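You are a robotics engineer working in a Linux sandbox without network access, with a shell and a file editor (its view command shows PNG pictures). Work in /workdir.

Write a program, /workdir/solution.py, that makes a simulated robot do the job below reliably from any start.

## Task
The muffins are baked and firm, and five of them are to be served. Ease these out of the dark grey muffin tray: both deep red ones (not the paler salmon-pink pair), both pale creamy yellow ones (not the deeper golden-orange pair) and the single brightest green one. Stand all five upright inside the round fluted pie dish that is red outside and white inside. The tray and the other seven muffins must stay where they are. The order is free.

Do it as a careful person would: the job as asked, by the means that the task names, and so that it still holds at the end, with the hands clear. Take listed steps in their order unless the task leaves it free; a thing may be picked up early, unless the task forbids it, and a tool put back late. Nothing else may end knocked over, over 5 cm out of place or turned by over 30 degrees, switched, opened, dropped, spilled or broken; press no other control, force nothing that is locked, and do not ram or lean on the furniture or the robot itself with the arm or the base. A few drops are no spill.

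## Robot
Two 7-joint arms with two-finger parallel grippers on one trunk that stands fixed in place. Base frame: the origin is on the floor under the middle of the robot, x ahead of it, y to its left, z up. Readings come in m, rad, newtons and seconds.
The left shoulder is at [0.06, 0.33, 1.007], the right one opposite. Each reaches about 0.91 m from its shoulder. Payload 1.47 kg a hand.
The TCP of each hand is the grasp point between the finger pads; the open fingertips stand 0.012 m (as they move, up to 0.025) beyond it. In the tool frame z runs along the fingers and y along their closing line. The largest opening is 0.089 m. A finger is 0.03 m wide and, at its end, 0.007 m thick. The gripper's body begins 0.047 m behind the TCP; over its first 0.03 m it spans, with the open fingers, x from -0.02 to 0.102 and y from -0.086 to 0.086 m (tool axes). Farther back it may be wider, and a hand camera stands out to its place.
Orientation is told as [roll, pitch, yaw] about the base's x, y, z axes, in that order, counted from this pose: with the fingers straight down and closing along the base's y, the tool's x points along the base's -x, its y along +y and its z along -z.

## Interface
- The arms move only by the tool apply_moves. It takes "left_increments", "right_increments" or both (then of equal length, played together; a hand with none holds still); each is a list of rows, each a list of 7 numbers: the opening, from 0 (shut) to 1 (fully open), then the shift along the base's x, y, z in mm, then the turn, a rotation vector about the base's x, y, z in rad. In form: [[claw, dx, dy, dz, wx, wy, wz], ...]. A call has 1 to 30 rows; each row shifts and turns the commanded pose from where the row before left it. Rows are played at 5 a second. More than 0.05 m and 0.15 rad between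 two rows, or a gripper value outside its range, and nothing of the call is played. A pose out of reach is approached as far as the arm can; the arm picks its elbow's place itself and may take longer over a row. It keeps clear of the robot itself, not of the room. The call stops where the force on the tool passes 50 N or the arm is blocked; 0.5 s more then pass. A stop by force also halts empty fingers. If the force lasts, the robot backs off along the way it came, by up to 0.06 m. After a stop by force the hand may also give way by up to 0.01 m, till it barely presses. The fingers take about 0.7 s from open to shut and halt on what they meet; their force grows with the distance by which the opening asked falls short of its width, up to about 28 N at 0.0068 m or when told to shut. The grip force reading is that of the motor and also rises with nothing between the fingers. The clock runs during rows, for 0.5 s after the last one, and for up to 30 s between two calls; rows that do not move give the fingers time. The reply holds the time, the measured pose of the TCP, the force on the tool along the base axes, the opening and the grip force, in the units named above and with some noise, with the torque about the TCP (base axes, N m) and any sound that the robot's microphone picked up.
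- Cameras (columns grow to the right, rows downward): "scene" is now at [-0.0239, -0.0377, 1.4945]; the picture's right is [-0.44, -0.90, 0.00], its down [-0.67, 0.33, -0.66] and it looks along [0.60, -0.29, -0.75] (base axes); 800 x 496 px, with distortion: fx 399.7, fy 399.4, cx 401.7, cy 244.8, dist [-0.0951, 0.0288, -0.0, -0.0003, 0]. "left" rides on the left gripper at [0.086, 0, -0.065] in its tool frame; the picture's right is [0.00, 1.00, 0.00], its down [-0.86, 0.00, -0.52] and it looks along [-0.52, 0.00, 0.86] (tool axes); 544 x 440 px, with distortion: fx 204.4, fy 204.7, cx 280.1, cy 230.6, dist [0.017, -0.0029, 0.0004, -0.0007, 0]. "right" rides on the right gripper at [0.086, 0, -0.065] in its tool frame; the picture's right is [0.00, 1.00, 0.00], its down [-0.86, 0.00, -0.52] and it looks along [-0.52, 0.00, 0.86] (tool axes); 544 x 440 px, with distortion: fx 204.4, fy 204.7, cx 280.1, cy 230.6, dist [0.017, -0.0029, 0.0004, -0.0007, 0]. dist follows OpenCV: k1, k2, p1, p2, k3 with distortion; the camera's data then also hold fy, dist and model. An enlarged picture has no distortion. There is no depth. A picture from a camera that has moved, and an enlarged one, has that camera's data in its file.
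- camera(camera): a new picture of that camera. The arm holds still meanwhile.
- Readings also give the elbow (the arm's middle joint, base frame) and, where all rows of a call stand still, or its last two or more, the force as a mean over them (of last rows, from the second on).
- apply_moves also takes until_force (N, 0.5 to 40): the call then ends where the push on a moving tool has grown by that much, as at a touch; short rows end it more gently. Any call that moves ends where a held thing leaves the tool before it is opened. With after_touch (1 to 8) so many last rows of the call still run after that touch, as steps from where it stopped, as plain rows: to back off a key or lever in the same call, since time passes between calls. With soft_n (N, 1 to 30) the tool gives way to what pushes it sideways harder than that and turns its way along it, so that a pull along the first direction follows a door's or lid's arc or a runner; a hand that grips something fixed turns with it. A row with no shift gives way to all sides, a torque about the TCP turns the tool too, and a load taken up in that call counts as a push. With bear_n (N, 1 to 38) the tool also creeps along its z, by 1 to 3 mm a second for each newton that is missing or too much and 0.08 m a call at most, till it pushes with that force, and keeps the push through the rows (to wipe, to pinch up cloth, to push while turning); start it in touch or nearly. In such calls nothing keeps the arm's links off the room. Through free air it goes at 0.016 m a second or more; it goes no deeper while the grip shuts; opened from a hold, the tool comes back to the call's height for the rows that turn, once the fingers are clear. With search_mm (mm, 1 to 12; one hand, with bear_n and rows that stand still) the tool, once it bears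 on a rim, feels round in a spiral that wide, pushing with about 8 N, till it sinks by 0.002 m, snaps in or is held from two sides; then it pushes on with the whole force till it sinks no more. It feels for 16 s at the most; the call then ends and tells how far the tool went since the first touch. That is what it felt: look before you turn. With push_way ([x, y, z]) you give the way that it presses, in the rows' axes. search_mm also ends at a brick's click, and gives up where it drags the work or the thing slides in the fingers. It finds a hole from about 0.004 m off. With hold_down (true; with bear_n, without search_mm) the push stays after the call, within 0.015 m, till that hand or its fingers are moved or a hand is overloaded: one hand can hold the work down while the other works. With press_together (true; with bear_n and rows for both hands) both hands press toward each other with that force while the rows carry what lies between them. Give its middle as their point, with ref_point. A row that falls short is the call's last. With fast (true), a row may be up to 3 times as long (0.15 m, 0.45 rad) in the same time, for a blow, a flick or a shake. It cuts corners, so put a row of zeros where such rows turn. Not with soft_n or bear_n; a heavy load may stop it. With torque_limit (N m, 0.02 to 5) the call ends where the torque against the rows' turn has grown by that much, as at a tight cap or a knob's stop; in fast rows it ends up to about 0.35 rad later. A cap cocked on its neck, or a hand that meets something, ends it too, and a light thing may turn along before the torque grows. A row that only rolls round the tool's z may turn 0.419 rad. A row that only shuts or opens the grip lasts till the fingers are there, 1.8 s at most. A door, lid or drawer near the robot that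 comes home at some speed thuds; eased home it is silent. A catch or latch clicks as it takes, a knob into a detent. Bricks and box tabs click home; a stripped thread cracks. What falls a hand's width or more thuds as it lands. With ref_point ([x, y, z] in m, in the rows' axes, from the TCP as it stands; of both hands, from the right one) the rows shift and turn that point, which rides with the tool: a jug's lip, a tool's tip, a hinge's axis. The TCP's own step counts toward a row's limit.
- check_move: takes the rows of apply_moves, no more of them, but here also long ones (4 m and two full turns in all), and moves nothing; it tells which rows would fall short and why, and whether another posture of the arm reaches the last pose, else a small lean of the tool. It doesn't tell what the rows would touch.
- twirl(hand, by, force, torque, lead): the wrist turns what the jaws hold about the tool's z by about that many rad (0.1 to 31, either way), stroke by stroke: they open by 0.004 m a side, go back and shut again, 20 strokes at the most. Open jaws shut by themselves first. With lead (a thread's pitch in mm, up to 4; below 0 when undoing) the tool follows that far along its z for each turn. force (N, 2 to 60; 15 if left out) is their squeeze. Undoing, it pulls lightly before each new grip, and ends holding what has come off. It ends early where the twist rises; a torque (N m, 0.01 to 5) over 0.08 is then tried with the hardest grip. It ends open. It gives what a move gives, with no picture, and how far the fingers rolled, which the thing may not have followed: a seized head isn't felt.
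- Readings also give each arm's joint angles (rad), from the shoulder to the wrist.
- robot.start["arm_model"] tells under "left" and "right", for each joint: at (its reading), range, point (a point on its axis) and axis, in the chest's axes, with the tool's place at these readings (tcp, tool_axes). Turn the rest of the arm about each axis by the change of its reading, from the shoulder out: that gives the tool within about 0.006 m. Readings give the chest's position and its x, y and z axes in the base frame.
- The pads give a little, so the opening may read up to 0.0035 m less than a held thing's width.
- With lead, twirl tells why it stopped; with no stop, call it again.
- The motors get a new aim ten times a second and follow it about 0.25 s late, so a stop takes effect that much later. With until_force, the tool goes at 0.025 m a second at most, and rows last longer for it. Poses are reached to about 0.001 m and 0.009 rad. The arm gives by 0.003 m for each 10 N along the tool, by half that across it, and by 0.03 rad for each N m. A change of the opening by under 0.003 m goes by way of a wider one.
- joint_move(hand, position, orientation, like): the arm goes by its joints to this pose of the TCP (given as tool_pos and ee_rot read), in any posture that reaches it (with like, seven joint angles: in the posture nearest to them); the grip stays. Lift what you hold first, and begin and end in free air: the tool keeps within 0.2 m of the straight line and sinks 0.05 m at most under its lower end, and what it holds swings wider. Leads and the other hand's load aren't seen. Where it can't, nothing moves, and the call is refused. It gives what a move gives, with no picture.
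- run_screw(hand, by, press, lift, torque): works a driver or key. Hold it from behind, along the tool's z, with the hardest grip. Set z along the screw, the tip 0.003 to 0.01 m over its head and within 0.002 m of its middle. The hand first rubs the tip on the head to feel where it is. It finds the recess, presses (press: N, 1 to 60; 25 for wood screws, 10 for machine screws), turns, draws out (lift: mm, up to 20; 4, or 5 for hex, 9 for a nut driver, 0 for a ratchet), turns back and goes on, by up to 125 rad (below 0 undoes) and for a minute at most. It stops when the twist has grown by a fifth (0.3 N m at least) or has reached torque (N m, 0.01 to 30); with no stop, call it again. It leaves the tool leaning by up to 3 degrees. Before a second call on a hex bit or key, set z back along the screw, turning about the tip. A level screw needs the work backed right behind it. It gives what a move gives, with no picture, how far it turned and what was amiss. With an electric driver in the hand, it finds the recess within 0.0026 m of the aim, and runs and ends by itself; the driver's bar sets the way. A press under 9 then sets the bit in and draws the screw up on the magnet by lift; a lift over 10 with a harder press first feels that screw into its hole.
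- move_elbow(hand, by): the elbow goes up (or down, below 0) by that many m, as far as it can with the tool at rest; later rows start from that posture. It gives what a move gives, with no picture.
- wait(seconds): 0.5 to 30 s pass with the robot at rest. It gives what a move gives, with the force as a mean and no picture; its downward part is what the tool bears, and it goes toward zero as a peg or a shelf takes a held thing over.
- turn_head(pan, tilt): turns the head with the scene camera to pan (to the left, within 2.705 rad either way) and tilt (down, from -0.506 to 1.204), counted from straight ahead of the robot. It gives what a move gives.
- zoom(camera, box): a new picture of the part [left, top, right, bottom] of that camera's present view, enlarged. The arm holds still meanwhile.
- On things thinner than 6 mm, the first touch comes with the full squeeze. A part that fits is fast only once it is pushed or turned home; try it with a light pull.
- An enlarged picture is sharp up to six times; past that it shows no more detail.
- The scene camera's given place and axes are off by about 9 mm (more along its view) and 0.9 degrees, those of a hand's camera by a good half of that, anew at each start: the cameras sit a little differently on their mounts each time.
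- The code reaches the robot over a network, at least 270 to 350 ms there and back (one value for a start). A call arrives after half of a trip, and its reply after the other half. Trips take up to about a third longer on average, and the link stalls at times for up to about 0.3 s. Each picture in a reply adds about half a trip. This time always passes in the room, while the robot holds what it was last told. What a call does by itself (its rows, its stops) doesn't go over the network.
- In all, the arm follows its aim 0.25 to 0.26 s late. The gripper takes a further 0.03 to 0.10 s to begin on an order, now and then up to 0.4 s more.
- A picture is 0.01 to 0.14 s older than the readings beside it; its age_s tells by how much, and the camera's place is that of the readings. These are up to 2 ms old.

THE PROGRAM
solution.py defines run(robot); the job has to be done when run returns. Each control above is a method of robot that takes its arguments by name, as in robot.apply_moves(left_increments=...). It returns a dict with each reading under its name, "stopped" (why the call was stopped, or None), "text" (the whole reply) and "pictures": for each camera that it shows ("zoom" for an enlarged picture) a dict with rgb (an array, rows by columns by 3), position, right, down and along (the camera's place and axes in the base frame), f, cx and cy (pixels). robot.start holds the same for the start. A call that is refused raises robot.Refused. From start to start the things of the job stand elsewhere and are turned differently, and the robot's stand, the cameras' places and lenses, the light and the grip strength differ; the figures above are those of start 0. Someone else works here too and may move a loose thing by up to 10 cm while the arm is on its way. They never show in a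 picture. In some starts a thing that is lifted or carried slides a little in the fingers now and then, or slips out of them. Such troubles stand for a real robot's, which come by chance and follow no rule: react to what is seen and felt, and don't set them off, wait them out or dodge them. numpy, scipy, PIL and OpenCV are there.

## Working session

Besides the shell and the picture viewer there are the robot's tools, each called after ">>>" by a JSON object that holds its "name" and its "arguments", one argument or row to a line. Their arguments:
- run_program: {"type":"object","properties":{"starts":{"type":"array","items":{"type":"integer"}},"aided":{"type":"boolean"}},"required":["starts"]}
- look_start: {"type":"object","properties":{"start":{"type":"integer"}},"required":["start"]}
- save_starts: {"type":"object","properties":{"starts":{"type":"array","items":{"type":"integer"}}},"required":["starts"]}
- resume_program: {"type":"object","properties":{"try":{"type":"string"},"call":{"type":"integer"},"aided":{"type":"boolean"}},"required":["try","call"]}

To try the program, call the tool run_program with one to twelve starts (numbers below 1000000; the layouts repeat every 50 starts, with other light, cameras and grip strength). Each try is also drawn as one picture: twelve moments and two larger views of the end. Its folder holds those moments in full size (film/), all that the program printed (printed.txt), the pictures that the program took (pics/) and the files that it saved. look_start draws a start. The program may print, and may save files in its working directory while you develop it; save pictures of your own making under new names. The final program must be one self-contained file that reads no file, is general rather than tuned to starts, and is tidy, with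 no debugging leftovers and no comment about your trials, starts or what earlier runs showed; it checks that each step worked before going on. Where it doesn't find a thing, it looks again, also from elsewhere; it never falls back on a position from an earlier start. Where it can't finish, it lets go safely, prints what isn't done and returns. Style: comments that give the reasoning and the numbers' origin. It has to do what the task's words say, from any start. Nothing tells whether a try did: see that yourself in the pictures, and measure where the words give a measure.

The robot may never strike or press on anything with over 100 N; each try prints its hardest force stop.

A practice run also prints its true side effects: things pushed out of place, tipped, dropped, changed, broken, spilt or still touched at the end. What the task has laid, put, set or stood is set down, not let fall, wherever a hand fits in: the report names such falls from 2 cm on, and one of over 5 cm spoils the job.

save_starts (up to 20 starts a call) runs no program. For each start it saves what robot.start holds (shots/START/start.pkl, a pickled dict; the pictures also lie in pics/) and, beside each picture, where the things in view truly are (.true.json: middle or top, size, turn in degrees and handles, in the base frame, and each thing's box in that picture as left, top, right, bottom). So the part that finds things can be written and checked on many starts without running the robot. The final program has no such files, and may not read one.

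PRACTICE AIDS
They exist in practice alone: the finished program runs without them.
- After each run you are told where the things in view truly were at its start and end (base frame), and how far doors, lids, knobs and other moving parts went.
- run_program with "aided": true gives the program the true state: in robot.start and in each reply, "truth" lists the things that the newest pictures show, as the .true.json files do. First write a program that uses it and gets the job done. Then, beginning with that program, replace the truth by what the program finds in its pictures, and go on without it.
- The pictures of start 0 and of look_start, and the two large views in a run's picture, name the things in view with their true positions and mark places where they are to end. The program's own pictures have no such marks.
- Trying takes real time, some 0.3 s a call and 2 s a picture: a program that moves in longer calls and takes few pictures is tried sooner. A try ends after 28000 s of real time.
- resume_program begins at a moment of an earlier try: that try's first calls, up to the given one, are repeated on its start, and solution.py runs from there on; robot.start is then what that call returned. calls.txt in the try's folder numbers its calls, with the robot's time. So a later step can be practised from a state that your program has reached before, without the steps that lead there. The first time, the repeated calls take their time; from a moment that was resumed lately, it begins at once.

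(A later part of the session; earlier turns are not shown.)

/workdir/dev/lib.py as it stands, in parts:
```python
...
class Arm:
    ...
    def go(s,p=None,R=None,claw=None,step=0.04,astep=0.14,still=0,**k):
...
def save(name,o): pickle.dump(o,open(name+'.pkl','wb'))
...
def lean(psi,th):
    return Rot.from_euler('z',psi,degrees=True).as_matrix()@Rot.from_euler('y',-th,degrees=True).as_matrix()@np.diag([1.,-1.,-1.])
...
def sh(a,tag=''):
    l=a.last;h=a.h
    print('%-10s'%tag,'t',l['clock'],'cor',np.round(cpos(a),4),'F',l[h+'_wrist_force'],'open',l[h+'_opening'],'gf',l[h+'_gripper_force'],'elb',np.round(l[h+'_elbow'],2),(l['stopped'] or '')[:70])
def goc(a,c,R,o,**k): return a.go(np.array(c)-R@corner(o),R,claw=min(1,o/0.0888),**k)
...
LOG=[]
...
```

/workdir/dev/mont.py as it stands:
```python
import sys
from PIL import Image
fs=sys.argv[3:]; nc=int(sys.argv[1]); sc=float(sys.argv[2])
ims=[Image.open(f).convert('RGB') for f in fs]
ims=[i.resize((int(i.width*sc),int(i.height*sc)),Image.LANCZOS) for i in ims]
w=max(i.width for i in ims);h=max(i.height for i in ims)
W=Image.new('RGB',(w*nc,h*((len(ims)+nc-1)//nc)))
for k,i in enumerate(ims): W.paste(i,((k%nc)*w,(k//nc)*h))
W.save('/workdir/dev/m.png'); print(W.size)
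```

View /workdir/dev/m.png

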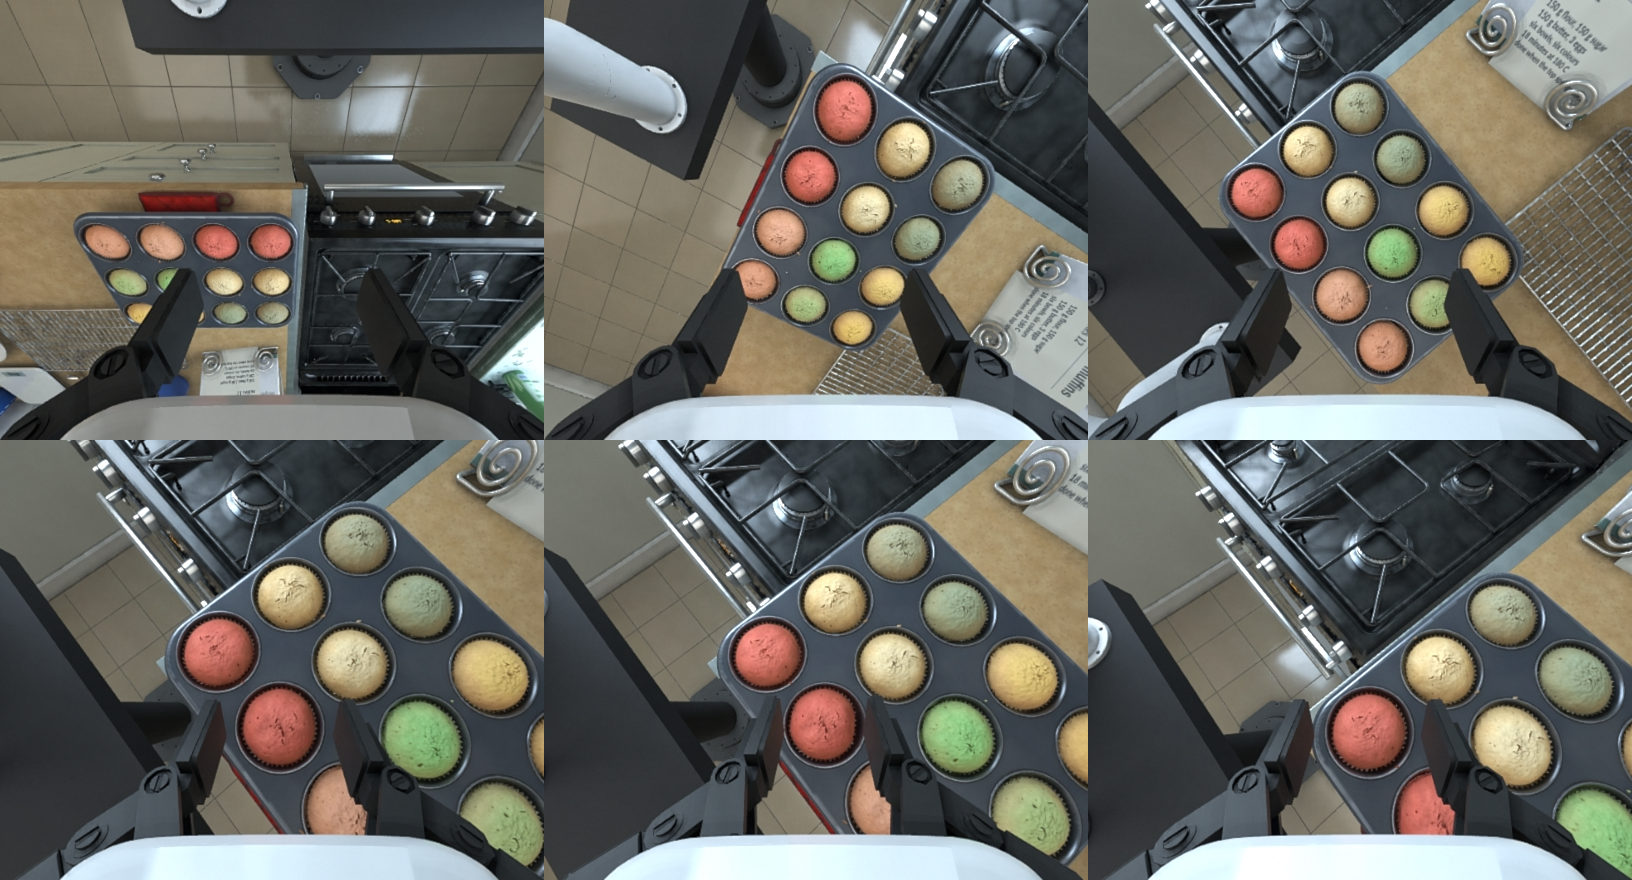

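```bash
cd /workdir && python dev/mont.py 4 0.85 $(ls runs/009_start12/pics/*right.png | tail -n +4 | tail -15) runs/009_start12/pics/080_zoom.png
```

```text
(1848, 1500)
```

View /workdir/dev/m.png

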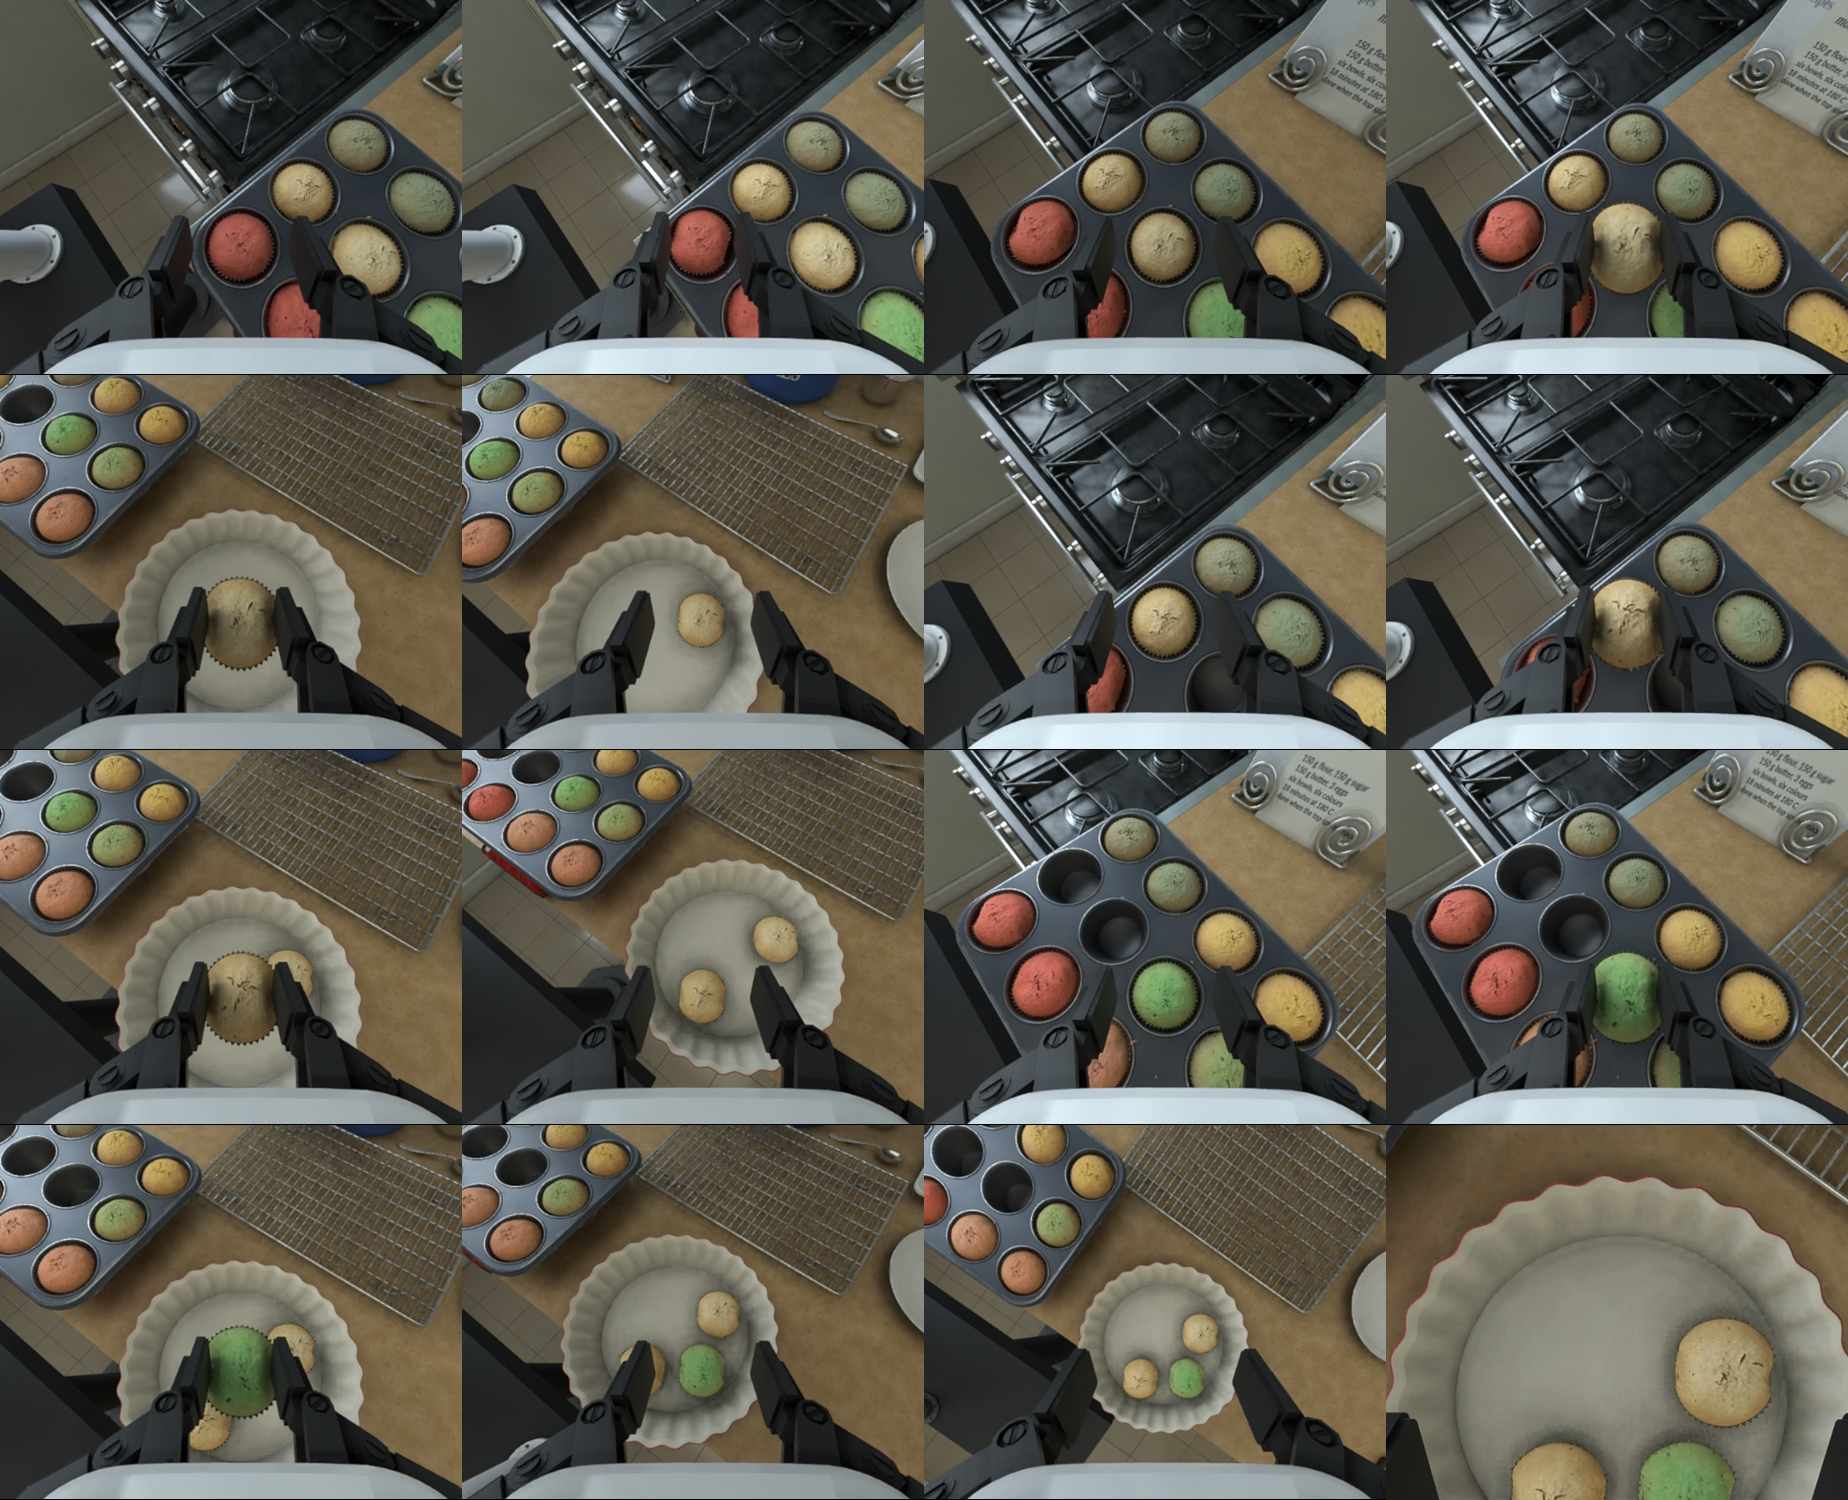

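```bash
cd /workdir && cat > dev/v0.py <<'E'
import pickle,json,numpy as np,cv2
def project(p,P):
    d=P-np.array(p['position']); z=d@np.array(p['along']); zz=np.maximum(z,1e-3)
    x=d@np.array(p['right'])/zz; y=d@np.array(p['down'])/zz
    k1,k2,p1,p2,k3=p.get('dist',[0]*5); r2=x*x+y*y; g=1+r2*(k1+r2*(k2+r2*k3))
    u=p['f']*(x*g+2*p1*x*y+p2*(r2+2*x*x))+p['cx']; v=p.get('fy',p['f'])*(y*g+p1*(r2+2*y*y)+2*p2*x*y)+p['cy']
    bad=(z<0.01)|(r2>4); u[bad]=-99
    return u,v
def ortho(p,z,x0,x1,y0,y1,res):
    X,Y=np.meshgrid(np.arange(x1,x0,-res),np.arange(y1,y0,-res),indexing='ij')
    u,v=project(p,np.stack([X,Y,np.full_like(X,z)],-1))
    return cv2.remap(p['rgb'],u.astype('f4'),v.astype('f4'),cv2.INTER_LINEAR)
if __name__=='__main__':
    L=[]
    for n in [0,1,2,3,4,5,6,7,8,12,18,27]:
        s=pickle.load(open(f'shots/{n}/start.pkl','rb')); p=s['pictures']['scene']
        o=ortho(p,0.99,0.25,0.95,-1.15,0.15,0.0022); cv2.putText(o,str(n),(5,20),0,0.7,(255,255,0),2); L.append(o)
    print(s['pictures']['scene'].keys(), s['head pan, tilt'])
    M=np.vstack([np.hstack(L[i:i+3]) for i in range(0,12,3)]); cv2.imwrite('dev/m.png',M[...,::-1])
E
python dev/v0.py; python - <<'E'
import pickle,json
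for n in range(0,40,3):
    s=pickle.load(open(f'/workdir/shots/{n}/start.pkl','rb'))
    print(n,s['head pan, tilt'],s['right_tool_pos'],s['right_ee_rot'],s['pictures']['right']['rgb'].shape,s['pictures']['right']['f'],s['pictures']['right']['dist'])
print(json.load(open('/workdir/shots/0/pics/000_right.json')))
E
```

```text
dict_keys(['position', 'right', 'down', 'along', 'f', 'cx', 'cy', 'fy', 'dist', 'model', 'age_s', 'rgb']) [-0.182, 0.571]
0 [-0.45, 0.848] [0.3567, -0.1609, 1.1692] [0.0, 0.0, 0.0] (440, 544, 3) 204.4 [ 0.017  -0.0029  0.0004 -0.0007  0.    ]
3 [-0.297, 0.693] [0.3665, -0.1376, 1.1697] [0.0, 0.0, 0.0] (440, 544, 3) 204.4 [ 0.017  -0.0029  0.0004 -0.0007  0.    ]
6 [-0.22, 0.829] [0.3712, -0.1244, 1.2233] [0.0, 0.0, 0.0] (440, 544, 3) 204.4 [ 0.017  -0.0029  0.0004 -0.0007  0.    ]
9 [-0.396, 0.63] [0.3701, -0.1275, 1.2382] [0.0, 0.0, 0.0] (440, 544, 3) 204.4 [ 0.017  -0.0029  0.0004 -0.0007  0.    ]
12 [-0.106, 0.806] [0.3203, -0.0084, 1.2414] [0.0, 0.0, 0.0] (440, 544, 3) 204.4 [ 0.017  -0.0029  0.0004 -0.0007  0.    ]
15 [-0.438, 0.532] [0.3735, -0.118, 1.1878] [0.0, 0.0, 0.0] (440, 544, 3) 204.4 [ 0.017  -0.0029  0.0004 -0.0007  0.    ]
18 [-0.264, 0.747] [0.3719, -0.1228, 1.1748] [0.0, 0.0, 0.0] (440, 544, 3) 204.4 [ 0.017  -0.0029  0.0004 -0.0007  0.    ]
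21 [-0.312, 0.649] [0.3758, -0.1102, 1.1667] [0.0, 0.0, 0.0] (440, 544, 3) 204.4 [ 0.017  -0.0029  0.0004 -0.0007  0.    ]
24 [-0.159, 0.586] [0.3722, -0.1217, 1.2075] [0.0, 0.0, 0.0] (440, 544, 3) 204.4 [ 0.017  -0.0029  0.0004 -0.0007  0.    ]
27 [-0.182, 0.571] [0.3193, -0.0264, 1.2365] [0.0, 0.0, 0.0] (440, 544, 3) 204.4 [ 0.017  -0.0029  0.0004 -0.0007  0.    ]
30 [-0.304, 0.623] [0.3733, -0.118, 1.2162] [0.0, 0.0, 0.0] (440, 544, 3) 204.4 [ 0.017  -0.0029  0.0004 -0.0007  0.    ]
33 [-0.342, 0.656] [0.3681, -0.1342, 1.1659] [0.0, 0.0, 0.0] (440, 544, 3) 204.4 [ 0.017  -0.0029  0.0004 -0.0007  0.    ]
36 [-0.178, 0.651] [0.3892, -0.0447, 1.2068] [0.0, 0.0, 0.0] (440, 544, 3) 204.4 [ 0.017  -0.0029  0.0004 -0.0007  0.    ]
39 [-0.326, 0.637] [0.3727, -0.1196, 1.2388] [0.0, 0.0, 0.0] (440, 544, 3) 204.4 [ 0.017  -0.0029  0.0004 -0.0007  0.    ]
{'position': [0.2698, -0.1606, 1.2341], 'right': [0.0007, 1.0, -0.0006], 'down': [0.8555, -0.0004, 0.5179], 'along': [0.5179, -0.0008, -0.8555], 'f': 204.4, 'cx': 280.1, 'cy': 230.6, 'fy': 204.7, 'dist': [0.017, -0.0029, 0.0004, -0.0007, 0], 'model': 'radial', 'age_s': 0.085}
```

View /workdir/dev/m.png

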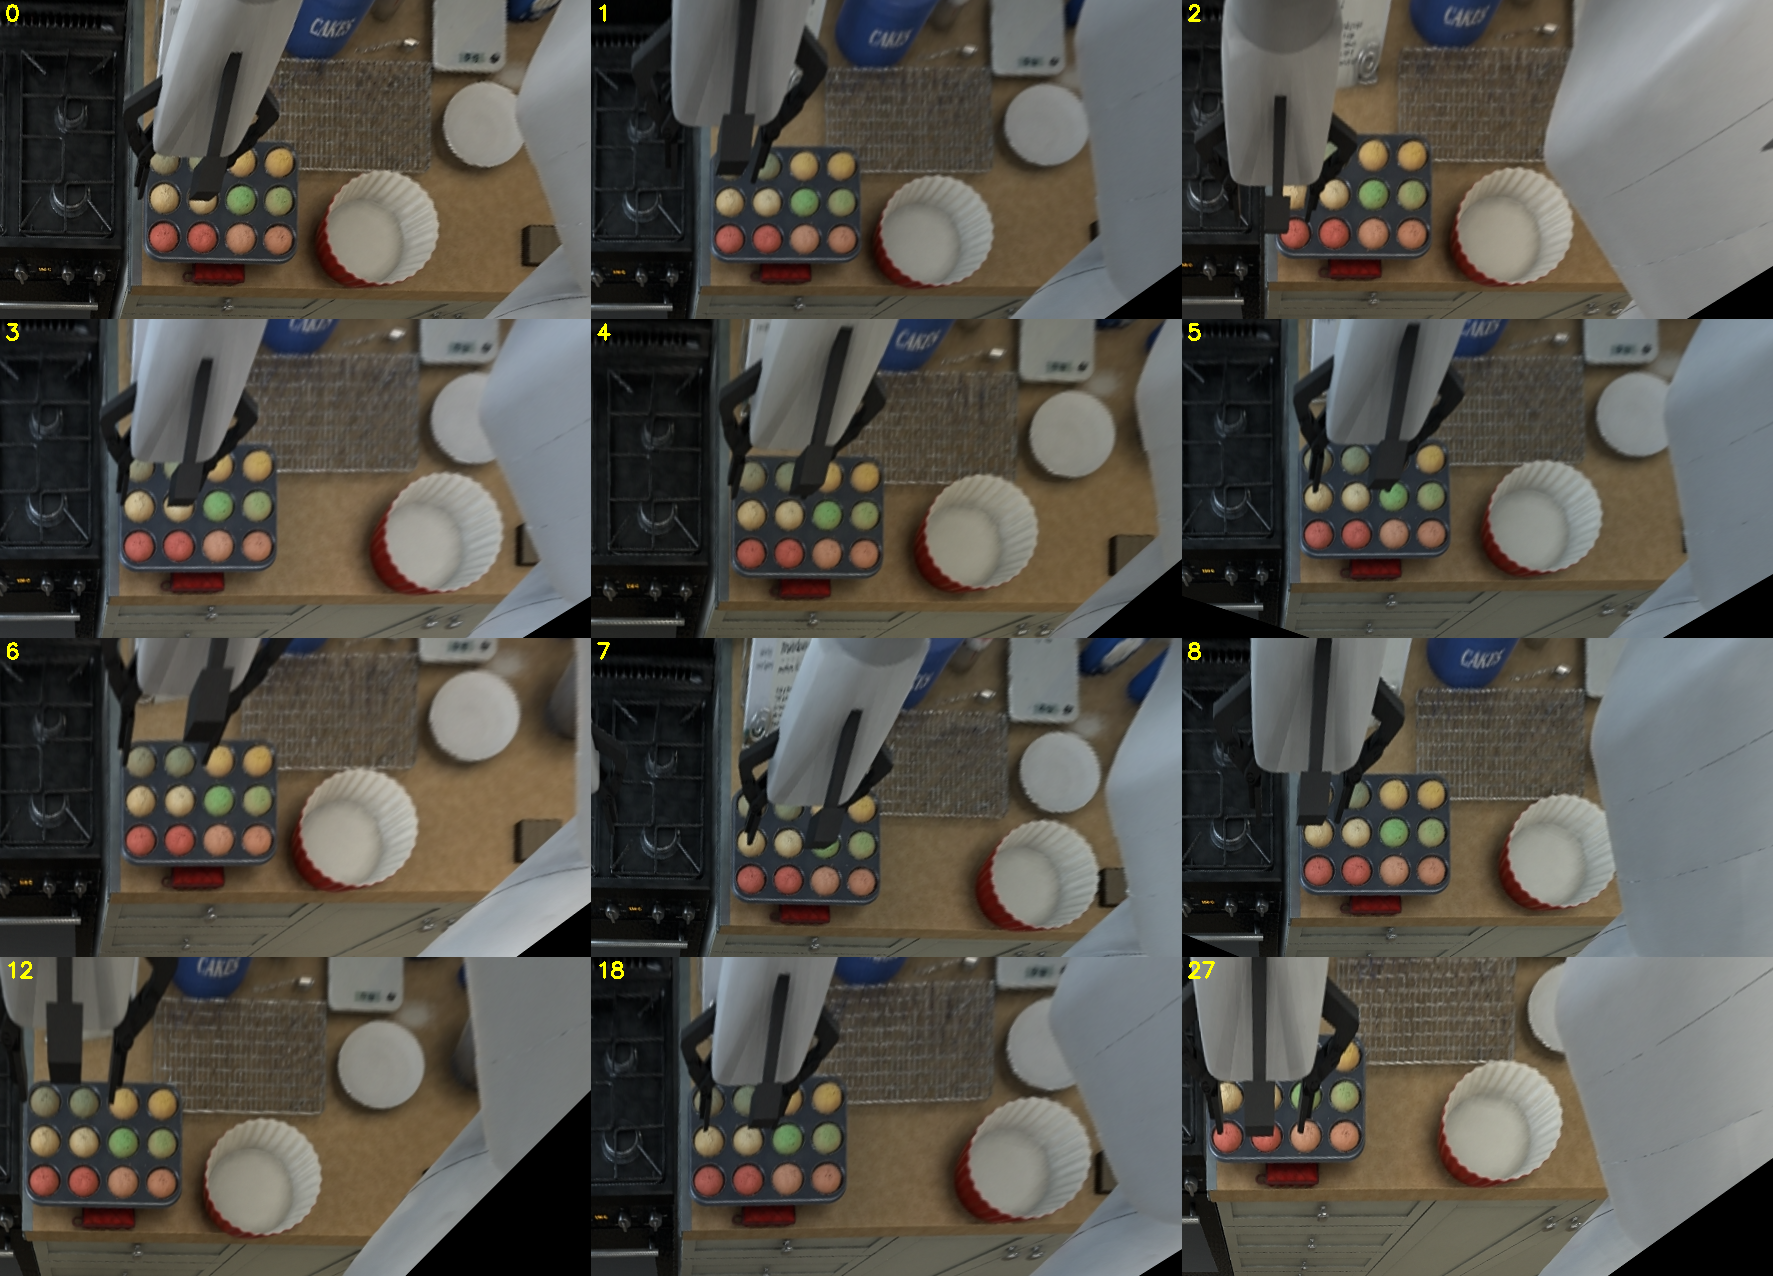

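```bash
cd /workdir && cat > dev/e8.py <<'E'
def snap(a,tag,cam='right'):
    r=a.r.camera(camera=cam)
    d=dict(a.last); d.update(r); d['tag']=tag; LOG.append(d); return d
def view(a,t,psi,th,dist=0.26,o=0.0888):
    R=lean(psi,th); cam=np.array(t)-R@np.array([-0.518,0,0.8555])*dist
    a.go(cam-R@np.array([0.086,0,-0.065]),R,claw=o/0.0888,step=0.045,astep=0.149)
    if a.last['stopped']: sh(a,'STOP')
def run(robot):
    try: run2(robot)
    finally: save('log',LOG)
def run2(robot):
    a=Arm(robot)
    S=robot.start['truth']
    tin=np.array([t for t in S if t['name']=='muffin tin'][0]['centre']); tin[2]=0.997
    LOG.append(dict(robot.start,tag='start'))
    for k,(psi,th) in enumerate([(175,5),(112,18),(50,31)]):
        view(a,tin,psi,th); snap(a,'v%d'%k)
    robot.turn_head(pan=-0.8,tilt=0.7); d=snap(a,'scene','scene')
    dish=[t for t in d['truth']+S if t['name']=='pie dish'][0]; dish=np.array(dish.get('top',dish.get('centre')))
    R=lean(50,45)
    for k,(dx,dy) in enumerate([(-0.0835,0.126),(0,-0.042)]):
        goc(a,[tin[0]+dx,tin[1]+dy,1.04],R,0.064,step=0.045,astep=0.149); snap(a,'hover%d'%k)
    az=np.degrees(np.arctan2(dish[1]+0.33,dish[0]-0.06))
    psd=az+np.interp(np.hypot(dish[1]+0.33,dish[0]-0.06),[0.45,0.62],[50,0])
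    goc(a,[dish[0],dish[1],1.05],lean(psd,45),0.044,step=0.045,astep=0.149); snap(a,'dishlow')
    view(a,[dish[0],dish[1],0.985],psd,35,0.25); snap(a,'dish'); print(a.last['right_elbow'])
E
cat dev/lib.py dev/e8.py > solution.py
```

```text
(no output)
```

>>> {"name": "run_program", "arguments": {
  "starts": [0,2,5,7,8,12,18,21,27,33],
  "aided": true
}}

```text
start 0: the program ran to its end; ended at 21 s after 16 calls; force stops 0; side effects: none; picture: runs/011_start0/film.png
truly, at the start (base frame, m): bright green muffin middle [0.519, -0.372, 0.989]; pie dish top [0.477, -0.697, 0.947], turned 4.0 degrees; yellow muffin middle [0.519, -0.288, 0.989]; yellow muffin middle [0.519, -0.205, 0.989]; red muffin middle [0.436, -0.288, 0.989]; red muffin middle [0.436, -0.204, 0.988]; pink muffin middle [0.436, -0.372, 0.989]; muffin tin middle [0.519, -0.33, 0.982], turned -90.0 degrees; olive green muffin middle [0.603, -0.205, 0.989]; oven glove middle [0.519, -0.329, 0.954], turned 0.0 degrees; olive green muffin middle [0.603, -0.288, 0.989]; pink muffin middle [0.435, -0.454, 0.987]; orange muffin middle [0.603, -0.372, 0.989]; cooker front right knob middle [0.477, -0.075, 0.825], turned to 0.0 degrees (shut 0.0, open 160.0); pale green muffin middle [0.519, -0.455, 0.988]; cooker back right knob middle [0.477, 0.015, 0.825], turned to 0.0 degrees (shut 0.0, open 160.0)
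truly, at the end (base frame, m): bright green muffin middle [0.519, -0.372, 0.989]; pie dish top [0.477, -0.697, 0.947], turned 4.0 degrees; yellow muffin middle [0.519, -0.288, 0.989]; yellow muffin middle [0.519, -0.205, 0.989]; red muffin middle [0.436, -0.288, 0.989]; red muffin middle [0.436, -0.204, 0.988]; pie dish middle [0.477, -0.697, 0.962], turned 4.0 degrees; pink muffin middle [0.435, -0.454, 0.987]; pale green muffin middle [0.519, -0.455, 0.988]; orange muffin middle [0.603, -0.455, 0.989]; pink muffin middle [0.436, -0.372, 0.989]; orange muffin middle [0.603, -0.372, 0.989]; cooling rack middle [0.77, -0.65, 0.949], turned -90.0 degrees; muffin tin middle [0.519, -0.33, 0.982], turned -90.0 degrees; oven glove middle [0.519, -0.329, 0.954], turned 0.0 degrees; cooker oven dial middle [0.477, 0.15, 0.825], turned to 0.0 degrees (shut 0.0, open 260.0)
truly, parts that move: cooker front right knob turns from 0 (shut) to 160 (open) degrees: 0 at the start, 0 to 0 on the way, 0 at the end; cooker back right knob turns from 0 (shut) to 160 (open) degrees: 0 at the start, 0 to 0 on the way, 0 at the end; top drawer slides from 0 (shut) to 615 (open) mm: 0 at the start, 0 to 0 on the way, 0 at the end; cooker oven dial turns from 0 (shut) to 260 (open) degrees: 0 at the start, 0 to 0 on the way, 0 at the end
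[-0.0179, -0.3553, 1.2953]

start 2: the program ran to its end; ended at 21 s after 16 calls; force stops 0; side effects: none; picture: runs/011_start2/film.png
truly, at the start (base frame, m): bright green muffin middle [0.519, -0.272, 0.989]; pie dish top [0.463, -0.586, 0.947], turned -178.0 degrees; yellow muffin middle [0.519, -0.188, 0.989]; yellow muffin middle [0.519, -0.105, 0.989]; red muffin middle [0.436, -0.188, 0.989]; red muffin middle [0.436, -0.104, 0.988]; pink muffin middle [0.436, -0.272, 0.989]; muffin tin middle [0.519, -0.23, 0.982], turned -90.0 degrees; olive green muffin middle [0.603, -0.104, 0.989]; oven glove middle [0.519, -0.228, 0.954], turned 0.0 degrees; olive green muffin middle [0.603, -0.188, 0.989]; pink muffin middle [0.435, -0.354, 0.987]; cooker front right knob middle [0.477, 0.025, 0.825], turned to 0.0 degrees (shut 0.0, open 160.0); cooker oven dial middle [0.477, 0.25, 0.825], turned to 0.0 degrees (shut 0.0, open 260.0); cooker back right knob middle [0.477, 0.115, 0.825], turned to 0.0 degrees (shut 0.0, open 160.0); orange muffin middle [0.603, -0.272, 0.989]
truly, at the end (base frame, m): bright green muffin middle [0.519, -0.272, 0.989]; pie dish top [0.463, -0.586, 0.947], turned -178.0 degrees; yellow muffin middle [0.519, -0.188, 0.989]; yellow muffin middle [0.519, -0.105, 0.989]; red muffin middle [0.436, -0.188, 0.989]; red muffin middle [0.436, -0.104, 0.988]; pie dish middle [0.463, -0.586, 0.962], turned -178.0 degrees; pink muffin middle [0.435, -0.354, 0.987]; pale green muffin middle [0.52, -0.355, 0.988]; orange muffin middle [0.603, -0.355, 0.989]; pink muffin middle [0.436, -0.272, 0.989]; cooker oven dial middle [0.477, 0.25, 0.825], turned to 0.0 degrees (shut 0.0, open 260.0); orange muffin middle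 [0.603, -0.272, 0.989]; cooling rack middle [0.77, -0.55, 0.949], turned -90.0 degrees; cooker back right knob middle [0.477, 0.115, 0.825], turned to 0.0 degrees (shut 0.0, open 160.0); muffin tin middle [0.519, -0.23, 0.982], turned -90.0 degrees
truly, parts that move: cooker front right knob turns from 0 (shut) to 160 (open) degrees: 0 at the start, 0 to 0 on the way, 0 at the end; cooker oven dial turns from 0 (shut) to 260 (open) degrees: 0 at the start, 0 to 0 on the way, 0 at the end; cooker back right knob turns from 0 (shut) to 160 (open) degrees: 0 at the start, 0 to 0 on the way, 0 at the end; top drawer slides from 0 (shut) to 615 (open) mm: 0 at the start, 0 to 0 on the way, 0 at the end
[-0.051, -0.3483, 1.2806]

start 5: the program ran to its end; ended at 20 s after 16 calls; force stops 0; side effects: none; picture: runs/011_start5/film.png
truly, at the start (base frame, m): bright green muffin middle [0.569, -0.322, 0.989]; pie dish top [0.533, -0.668, 0.947], turned -178.0 degrees; yellow muffin middle [0.569, -0.238, 0.989]; yellow muffin middle [0.569, -0.155, 0.989]; red muffin middle [0.486, -0.238, 0.989]; red muffin middle [0.486, -0.154, 0.988]; pink muffin middle [0.486, -0.322, 0.989]; muffin tin middle [0.569, -0.28, 0.982], turned -90.0 degrees; oven glove middle [0.569, -0.279, 0.954], turned 0.0 degrees; pink muffin middle [0.485, -0.404, 0.987]; olive green muffin middle [0.653, -0.155, 0.989]; olive green muffin middle [0.653, -0.238, 0.989]; pale green muffin middle [0.569, -0.405, 0.988]; orange muffin middle [0.653, -0.322, 0.989]; cooker front right knob middle [0.527, -0.025, 0.825], turned to 0.0 degrees (shut 0.0, open 160.0)
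truly, at the end (base frame, m): bright green muffin middle [0.569, -0.322, 0.989]; pie dish top [0.533, -0.668, 0.947], turned -178.0 degrees; yellow muffin middle [0.569, -0.238, 0.989]; yellow muffin middle [0.569, -0.155, 0.989]; red muffin middle [0.486, -0.238, 0.989]; red muffin middle [0.486, -0.154, 0.988]; pie dish middle [0.533, -0.668, 0.962], turned -178.0 degrees; pink muffin middle [0.485, -0.404, 0.987]; pale green muffin middle [0.569, -0.405, 0.988]; orange muffin middle [0.653, -0.405, 0.989]; pink muffin middle [0.486, -0.322, 0.989]; cooling rack middle [0.82, -0.6, 0.949], turned -90.0 degrees; orange muffin middle [0.653, -0.322, 0.989]; muffin tin middle [0.569, -0.28, 0.982], turned -90.0 degrees; oven glove middle [0.569, -0.279, 0.954], turned 0.0 degrees
truly, parts that move: cooker front right knob turns from 0 (shut) to 160 (open) degrees: 0 at the start, 0 to 0 on the way, 0 at the end; top drawer slides from 0 (shut) to 615 (open) mm: 0 at the start, 0 to 0 on the way, 0 at the end
[0.0056, -0.3625, 1.2994]

start 7: the program ran to its end; ended at 22 s after 16 calls; force stops 0; side effects: none; picture: runs/011_start7/film.png
truly, at the start (base frame, m): bright green muffin middle [0.519, -0.372, 0.989]; pie dish top [0.472, -0.892, 0.947], turned 92.0 degrees; yellow muffin middle [0.519, -0.288, 0.989]; yellow muffin middle [0.519, -0.205, 0.989]; red muffin middle [0.436, -0.288, 0.989]; red muffin middle [0.436, -0.204, 0.988]; pink muffin middle [0.436, -0.372, 0.989]; muffin tin middle [0.519, -0.33, 0.982], turned -90.0 degrees; olive green muffin middle [0.603, -0.205, 0.989]; oven glove middle [0.519, -0.329, 0.954], turned 0.0 degrees; olive green muffin middle [0.603, -0.288, 0.989]; pink muffin middle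 [0.435, -0.454, 0.987]; cooker oven dial middle [0.477, 0.15, 0.825], turned to 0.0 degrees (shut 0.0, open 260.0); cooker back right knob middle [0.477, 0.015, 0.825], turned to 0.0 degrees (shut 0.0, open 160.0); orange muffin middle [0.603, -0.372, 0.989]; pale green muffin middle [0.519, -0.455, 0.988]
truly, at the end (base frame, m): bright green muffin middle [0.519, -0.372, 0.989]; pie dish top [0.472, -0.892, 0.947], turned 92.0 degrees; yellow muffin middle [0.519, -0.288, 0.989]; yellow muffin middle [0.519, -0.205, 0.989]; red muffin middle [0.436, -0.288, 0.989]; red muffin middle [0.436, -0.204, 0.988]; pie dish middle [0.472, -0.892, 0.962], turned 92.0 degrees; wooden coaster middle [0.48, -1.15, 0.944], turned -90.0 degrees; cooker oven dial middle [0.477, 0.15, 0.825], turned to 0.0 degrees (shut 0.0, open 260.0); cooker back right knob middle [0.477, 0.015, 0.825], turned to 0.0 degrees (shut 0.0, open 160.0); side plate middle [0.75, -0.975, 0.95], turned -90.0 degrees; large burner cap middle [0.64, 0.007, 0.901], turned -90.0 degrees; large burner crown middle [0.64, 0.007, 0.892], turned -90.0 degrees; cooker back left knob middle [0.477, 0.285, 0.825], turned to 0.0 degrees (shut 0.0, open 160.0); cooker front right knob middle [0.477, -0.075, 0.825], turned to 0.0 degrees (shut 0.0, open 160.0); small burner cap middle [0.643, 0.293, 0.901], turned -90.0 degrees
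truly, parts that move: cooker oven dial turns from 0 (shut) to 260 (open) degrees: 0 at the start, 0 to 0 on the way, 0 at the end; cooker back right knob turns from 0 (shut) to 160 (open) degrees: 0 at the start, 0 to 0 on the way, 0 at the end; cooker front right knob turns from 0 (shut) to 160 (open) degrees: 0 at the start, 0 to 0 on the way, 0 at the end; top drawer slides from 0 (shut) to 615 (open) mm: 0 at the start, 0 to 0 on the way, 0 at the end; cooker back left knob turns from 0 (shut) to 160 (open) degrees: 0 at the start, 0 to 0 on the way, 0 at the end
[0.2047, -0.3515, 1.2644]

start 8: the program ran to its end; ended at 22 s after 16 calls; force stops 0; side effects: none; picture: runs/011_start8/film.png
truly, at the start (base frame, m): bright green muffin middle [0.519, -0.322, 0.989]; pie dish top [0.488, -0.712, 0.947], turned -6.0 degrees; yellow muffin middle [0.519, -0.238, 0.989]; yellow muffin middle [0.519, -0.155, 0.989]; red muffin middle [0.436, -0.238, 0.989]; red muffin middle [0.436, -0.154, 0.988]; pink muffin middle [0.436, -0.322, 0.989]; muffin tin middle [0.519, -0.28, 0.982], turned -90.0 degrees; olive green muffin middle [0.603, -0.155, 0.989]; oven glove middle [0.519, -0.279, 0.954], turned 0.0 degrees; olive green muffin middle [0.603, -0.238, 0.989]; pink muffin middle [0.435, -0.404, 0.987]
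truly, at the end (base frame, m): bright green muffin middle [0.519, -0.322, 0.989]; pie dish top [0.488, -0.712, 0.947], turned -6.0 degrees; yellow muffin middle [0.519, -0.238, 0.989]; yellow muffin middle [0.519, -0.155, 0.989]; red muffin middle [0.436, -0.238, 0.989]; red muffin middle [0.436, -0.154, 0.988]; pie dish middle [0.488, -0.712, 0.962], turned -6.0 degrees; pink muffin middle [0.435, -0.404, 0.987]; pale green muffin middle [0.519, -0.405, 0.988]; orange muffin middle [0.603, -0.405, 0.989]; cooling rack middle [0.77, -0.6, 0.949], turned -90.0 degrees; pink muffin middle [0.436, -0.322, 0.989]; orange muffin middle [0.603, -0.322, 0.989]; side plate middle [0.75, -0.925, 0.95], turned -90.0 degrees; oven glove middle [0.519, -0.279, 0.954], turned 0.0 degrees; muffin tin middle [0.519, -0.28, 0.982], turned -90.0 degrees
truly, parts that move: cooker front right knob turns from 0 (shut) to 160 (open) degrees: 0 at the start, 0 to 0 on the way, 0 at the end; top drawer slides from 0 (shut) to 615 (open) mm: 0 at the start, 0 to 0 on the way, 0 at the end
[0.0176, -0.3334, 1.3021]

start 12: the program ran to its end; ended at 22 s after 16 calls; force stops 0; side effects: none; picture: runs/011_start12/film.png
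truly, at the start (base frame, m): bright green muffin middle [0.519, -0.122, 0.989]; pie dish top [0.462, -0.432, 0.947], turned -2.0 degrees; yellow muffin middle [0.519, -0.038, 0.989]; yellow muffin middle [0.519, 0.045, 0.989]; red muffin middle [0.436, -0.038, 0.989]; red muffin middle [0.436, 0.046, 0.988]; pink muffin middle [0.436, -0.122, 0.989]; muffin tin middle [0.519, -0.08, 0.982], turned -90.0 degrees; pink muffin middle [0.435, -0.204, 0.987]; oven glove middle [0.519, -0.079, 0.954], turned 0.0 degrees; pale green muffin middle [0.52, -0.205, 0.988]; olive green muffin middle [0.603, -0.038, 0.989]; olive green muffin middle [0.603, 0.045, 0.989]; orange muffin middle [0.603, -0.122, 0.989]; cooker back right knob middle [0.477, 0.265, 0.825], turned to 0.0 degrees (shut 0.0, open 160.0); orange muffin middle [0.603, -0.205, 0.989]
truly, at the end (base frame, m): bright green muffin middle [0.519, -0.122, 0.989]; pie dish top [0.462, -0.432, 0.947], turned -2.0 degrees; yellow muffin middle [0.519, -0.038, 0.989]; yellow muffin middle [0.519, 0.045, 0.989]; red muffin middle [0.436, -0.038, 0.989]; red muffin middle [0.436, 0.046, 0.988]; pie dish middle [0.462, -0.432, 0.962], turned -2.0 degrees; pink muffin middle [0.435, -0.204, 0.987]; pale green muffin middle [0.52, -0.205, 0.988]; orange muffin middle [0.603, -0.205, 0.989]; pink muffin middle [0.436, -0.122, 0.989]; cooling rack middle [0.77, -0.4, 0.949], turned -90.0 degrees; orange muffin middle [0.603, -0.122, 0.989]; oven glove middle [0.519, -0.079, 0.954], turned 0.0 degrees; muffin tin middle [0.519, -0.08, 0.982], turned -90.0 degrees; cooker back right knob middle [0.477, 0.265, 0.825], turned to 0.0 degrees (shut 0.0, open 160.0)
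truly, parts that move: cooker back right knob turns from 0 (shut) to 160 (open) degrees: 0 at the start, 0 to 0 on the way, 0 at the end; cooker front right knob turns from 0 (shut) to 160 (open) degrees: 0 at the start, 0 to 0 on the way, 0 at the end; top drawer slides from 0 (shut) to 615 (open) mm: 0 at the start, 0 to 0 on the way, 0 at the end
[-0.0812, -0.3818, 1.2637]

start 18: the program ran to its end; ended at 22 s after 16 calls; force stops 0; side effects: none; picture: runs/011_start18/film.png
truly, at the start (base frame, m): bright green muffin middle [0.519, -0.272, 0.989]; pie dish top [0.477, -0.789, 0.947], turned 4.0 degrees; yellow muffin middle [0.519, -0.188, 0.989]; yellow muffin middle [0.519, -0.105, 0.989]; red muffin middle [0.436, -0.188, 0.989]; red muffin middle [0.436, -0.104, 0.988]; pink muffin middle [0.436, -0.272, 0.989]; muffin tin middle [0.519, -0.23, 0.982], turned -90.0 degrees; oven glove middle [0.519, -0.229, 0.954], turned 0.0 degrees; olive green muffin middle [0.603, -0.105, 0.989]; olive green muffin middle [0.603, -0.188, 0.989]; pink muffin middle [0.435, -0.354, 0.987]; orange muffin middle [0.603, -0.272, 0.989]; pale green muffin middle [0.519, -0.355, 0.988]; orange muffin middle [0.603, -0.355, 0.989]; cooker front right knob middle [0.477, 0.025, 0.825], turned to 0.0 degrees (shut 0.0, open 160.0)
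truly, at the end (base frame, m): bright green muffin middle [0.519, -0.272, 0.989]; pie dish top [0.477, -0.789, 0.947], turned 4.0 degrees; yellow muffin middle [0.519, -0.188, 0.989]; yellow muffin middle [0.519, -0.105, 0.989]; red muffin middle [0.436, -0.188, 0.989]; red muffin middle [0.436, -0.104, 0.988]; pie dish middle [0.477, -0.789, 0.962], turned 4.0 degrees; wooden coaster middle [0.48, -1.05, 0.944], turned -90.0 degrees; side plate middle [0.75, -0.875, 0.95], turned -90.0 degrees; pink muffin middle [0.435, -0.354, 0.987]; cooling rack middle [0.77, -0.55, 0.949], turned -90.0 degrees; pale green muffin middle [0.519, -0.355, 0.988]; cooker oven dial middle [0.477, 0.25, 0.825], turned to 0.0 degrees (shut 0.0, open 260.0); cooker back right knob middle [0.477, 0.115, 0.825], turned to 0.0 degrees (shut 0.0, open 160.0)
truly, parts that move: cooker front right knob turns from 0 (shut) to 160 (open) degrees: 0 at the start, 0 to 0 on the way, 0 at the end; top drawer slides from 0 (shut) to 615 (open) mm: 0 at the start, 0 to 0 on the way, 0 at the end; cooker oven dial turns from 0 (shut) to 260 (open) degrees: 0 at the start, 0 to 0 on the way, 0 at the end; cooker back right knob turns from 0 (shut) to 160 (open) degrees: 0 at the start, 0 to 0 on the way, 0 at the end
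[0.0539, -0.3589, 1.3035]

start 21: the program ran to its end; ended at 21 s after 16 calls; force stops 0; side effects: none; picture: runs/011_start21/film.png
truly, at the start (base frame, m): bright green muffin middle [0.519, -0.272, 0.989]; pie dish top [0.485, -0.629, 0.947], turned -96.0 degrees; yellow muffin middle [0.519, -0.188, 0.989]; yellow muffin middle [0.519, -0.105, 0.989]; red muffin middle [0.436, -0.188, 0.989]; red muffin middle [0.436, -0.104, 0.988]; pink muffin middle [0.436, -0.272, 0.989]; muffin tin middle [0.519, -0.23, 0.982], turned -90.0 degrees; oven glove middle [0.519, -0.229, 0.954], turned 0.0 degrees; olive green muffin middle [0.603, -0.105, 0.989]; olive green muffin middle [0.603, -0.188, 0.989]; pink muffin middle [0.435, -0.354, 0.987]; orange muffin middle [0.603, -0.272, 0.989]; pale green muffin middle [0.519, -0.355, 0.988]; orange muffin middle [0.603, -0.355, 0.989]; cooker front right knob middle [0.477, 0.025, 0.825], turned to 0.0 degrees (shut 0.0, open 160.0)
truly, at the end (base frame, m): bright green muffin middle [0.519, -0.272, 0.989]; pie dish top [0.485, -0.629, 0.947], turned -96.0 degrees; yellow muffin middle [0.519, -0.188, 0.989]; yellow muffin middle [0.519, -0.105, 0.989]; red muffin middle [0.436, -0.188, 0.989]; red muffin middle [0.436, -0.104, 0.988]; pie dish middle [0.485, -0.629, 0.962], turned -96.0 degrees; pink muffin middle [0.435, -0.354, 0.987]; pale green muffin middle [0.519, -0.355, 0.988]; orange muffin middle [0.603, -0.355, 0.989]; pink muffin middle [0.436, -0.272, 0.989]; cooling rack middle [0.77, -0.55, 0.949], turned -90.0 degrees; orange muffin middle [0.603, -0.272, 0.989]; oven glove middle [0.519, -0.229, 0.954], turned 0.0 degrees; muffin tin middle [0.519, -0.23, 0.982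], turned -90.0 degrees; side plate middle [0.75, -0.875, 0.95], turned -90.0 degrees
truly, parts that move: cooker front right knob turns from 0 (shut) to 160 (open) degrees: 0 at the start, 0 to 0 on the way, 0 at the end; top drawer slides from 0 (shut) to 615 (open) mm: 0 at the start, 0 to 0 on the way, 0 at the end
[-0.0351, -0.3523, 1.2894]

start 27: the program ran to its end; ended at 22 s after 16 calls; force stops 0; side effects: none; picture: runs/011_start27/film.png
truly, at the start (base frame, m): bright green muffin middle [0.619, -0.122, 0.989]; pie dish top [0.575, -0.547, 0.947], turned 177.0 degrees; yellow muffin middle [0.619, -0.038, 0.989]; yellow muffin middle [0.619, 0.045, 0.989]; red muffin middle [0.536, -0.038, 0.989]; red muffin middle [0.536, 0.046, 0.988]; pink muffin middle [0.536, -0.122, 0.989]; pink muffin middle [0.535, -0.204, 0.987]; muffin tin middle [0.619, -0.08, 0.982], turned -90.0 degrees; oven glove middle [0.619, -0.079, 0.954], turned 0.0 degrees; pale green muffin middle [0.62, -0.205, 0.988]
truly, at the end (base frame, m): bright green muffin middle [0.619, -0.122, 0.989]; pie dish top [0.575, -0.547, 0.947], turned 177.0 degrees; yellow muffin middle [0.619, -0.038, 0.989]; yellow muffin middle [0.619, 0.045, 0.989]; red muffin middle [0.536, -0.038, 0.989]; red muffin middle [0.536, 0.046, 0.988]; pie dish middle [0.575, -0.547, 0.962], turned 177.0 degrees; pink muffin middle [0.535, -0.204, 0.987]; pale green muffin middle [0.62, -0.205, 0.988]; wooden coaster middle [0.58, -0.9, 0.944], turned -90.0 degrees; orange muffin middle [0.703, -0.205, 0.989]; cooling rack middle [0.87, -0.4, 0.949], turned -90.0 degrees; side plate middle [0.85, -0.725, 0.95], turned -90.0 degrees; pink muffin middle [0.536, -0.122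, 0.989]
truly, parts that move: cooker front right knob turns from 0 (shut) to 160 (open) degrees: 0 at the start, 0 to 0 on the way, 0 at the end; top drawer slides from 0 (shut) to 615 (open) mm: 0 at the start, 0 to 0 on the way, 0 at the end
[0.0202, -0.3322, 1.3012]

start 33: the program ran to its end; ended at 22 s after 16 calls; force stops 0; side effects: none; picture: runs/011_start33/film.png
truly, at the start (base frame, m): bright green muffin middle [0.569, -0.322, 0.989]; pie dish top [0.539, -0.702, 0.947], turned -93.0 degrees; yellow muffin middle [0.569, -0.238, 0.989]; yellow muffin middle [0.569, -0.155, 0.989]; red muffin middle [0.486, -0.238, 0.989]; red muffin middle [0.486, -0.154, 0.988]; pink muffin middle [0.486, -0.322, 0.989]; muffin tin middle [0.569, -0.28, 0.982], turned -90.0 degrees; oven glove middle [0.569, -0.279, 0.954], turned 0.0 degrees; olive green muffin middle [0.653, -0.155, 0.989]; pink muffin middle [0.485, -0.404, 0.987]; olive green muffin middle [0.653, -0.238, 0.989]; pale green muffin middle [0.569, -0.405, 0.988]; orange muffin middle [0.653, -0.322, 0.989]; cooker front right knob middle [0.527, -0.025, 0.825], turned to 0.0 degrees (shut 0.0, open 160.0); cooker back right knob middle [0.527, 0.065, 0.825], turned to 0.0 degrees (shut 0.0, open 160.0)
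truly, at the end (base frame, m): bright green muffin middle [0.569, -0.322, 0.989]; pie dish top [0.539, -0.702, 0.947], turned -93.0 degrees; yellow muffin middle [0.569, -0.238, 0.989]; yellow muffin middle [0.569, -0.155, 0.989]; red muffin middle [0.486, -0.238, 0.989]; red muffin middle [0.486, -0.154, 0.988]; pie dish middle [0.539, -0.702, 0.962], turned -93.0 degrees; pink muffin middle [0.485, -0.404, 0.987]; pale green muffin middle [0.569, -0.405, 0.988]; orange muffin middle [0.653, -0.405, 0.989]; cooling rack middle [0.82, -0.6, 0.949], turned -90.0 degrees; pink muffin middle [0.486, -0.322, 0.989]; orange muffin middle [0.653, -0.322, 0.989]; oven glove middle [0.569, -0.279, 0.954], turned 0.0 degrees; muffin tin middle [0.569, -0.28, 0.982], turned -90.0 degrees; side plate middle [0.8, -0.925, 0.95], turned -90.0 degrees
truly, parts that move: cooker front right knob turns from 0 (shut) to 160 (open) degrees: 0 at the start, 0 to 0 on the way, 0 at the end; cooker back right knob turns from 0 (shut) to 160 (open) degrees: 0 at the start, 0 to 0 on the way, 0 at the end; top drawer slides from 0 (shut) to 615 (open) mm: 0 at the start, 0 to 0 on the way, 0 at the end
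[0.0384, -0.362, 1.3012]
```

```bash
cd /workdir && cat > dev/v1.py <<'E'
import pickle,numpy as np,cv2,sys
rows=[]
for n in [0,7,12,27]:
    L=pickle.load(open(f'runs/011_start{n}/log.pkl','rb'))
    ims=[]
    for d in L[1:]:
        if d['tag'] in('v1','hover1'): continue
        p=list(d['pictures'].values())[0]['rgb']; ims.append(cv2.resize(p,(330,267),interpolation=cv2.INTER_AREA))
    rows.append(np.hstack(ims))
cv2.imwrite('dev/m.png',np.vstack(rows)[...,::-1])
E
python dev/v1.py
```

```text
(no output)
```

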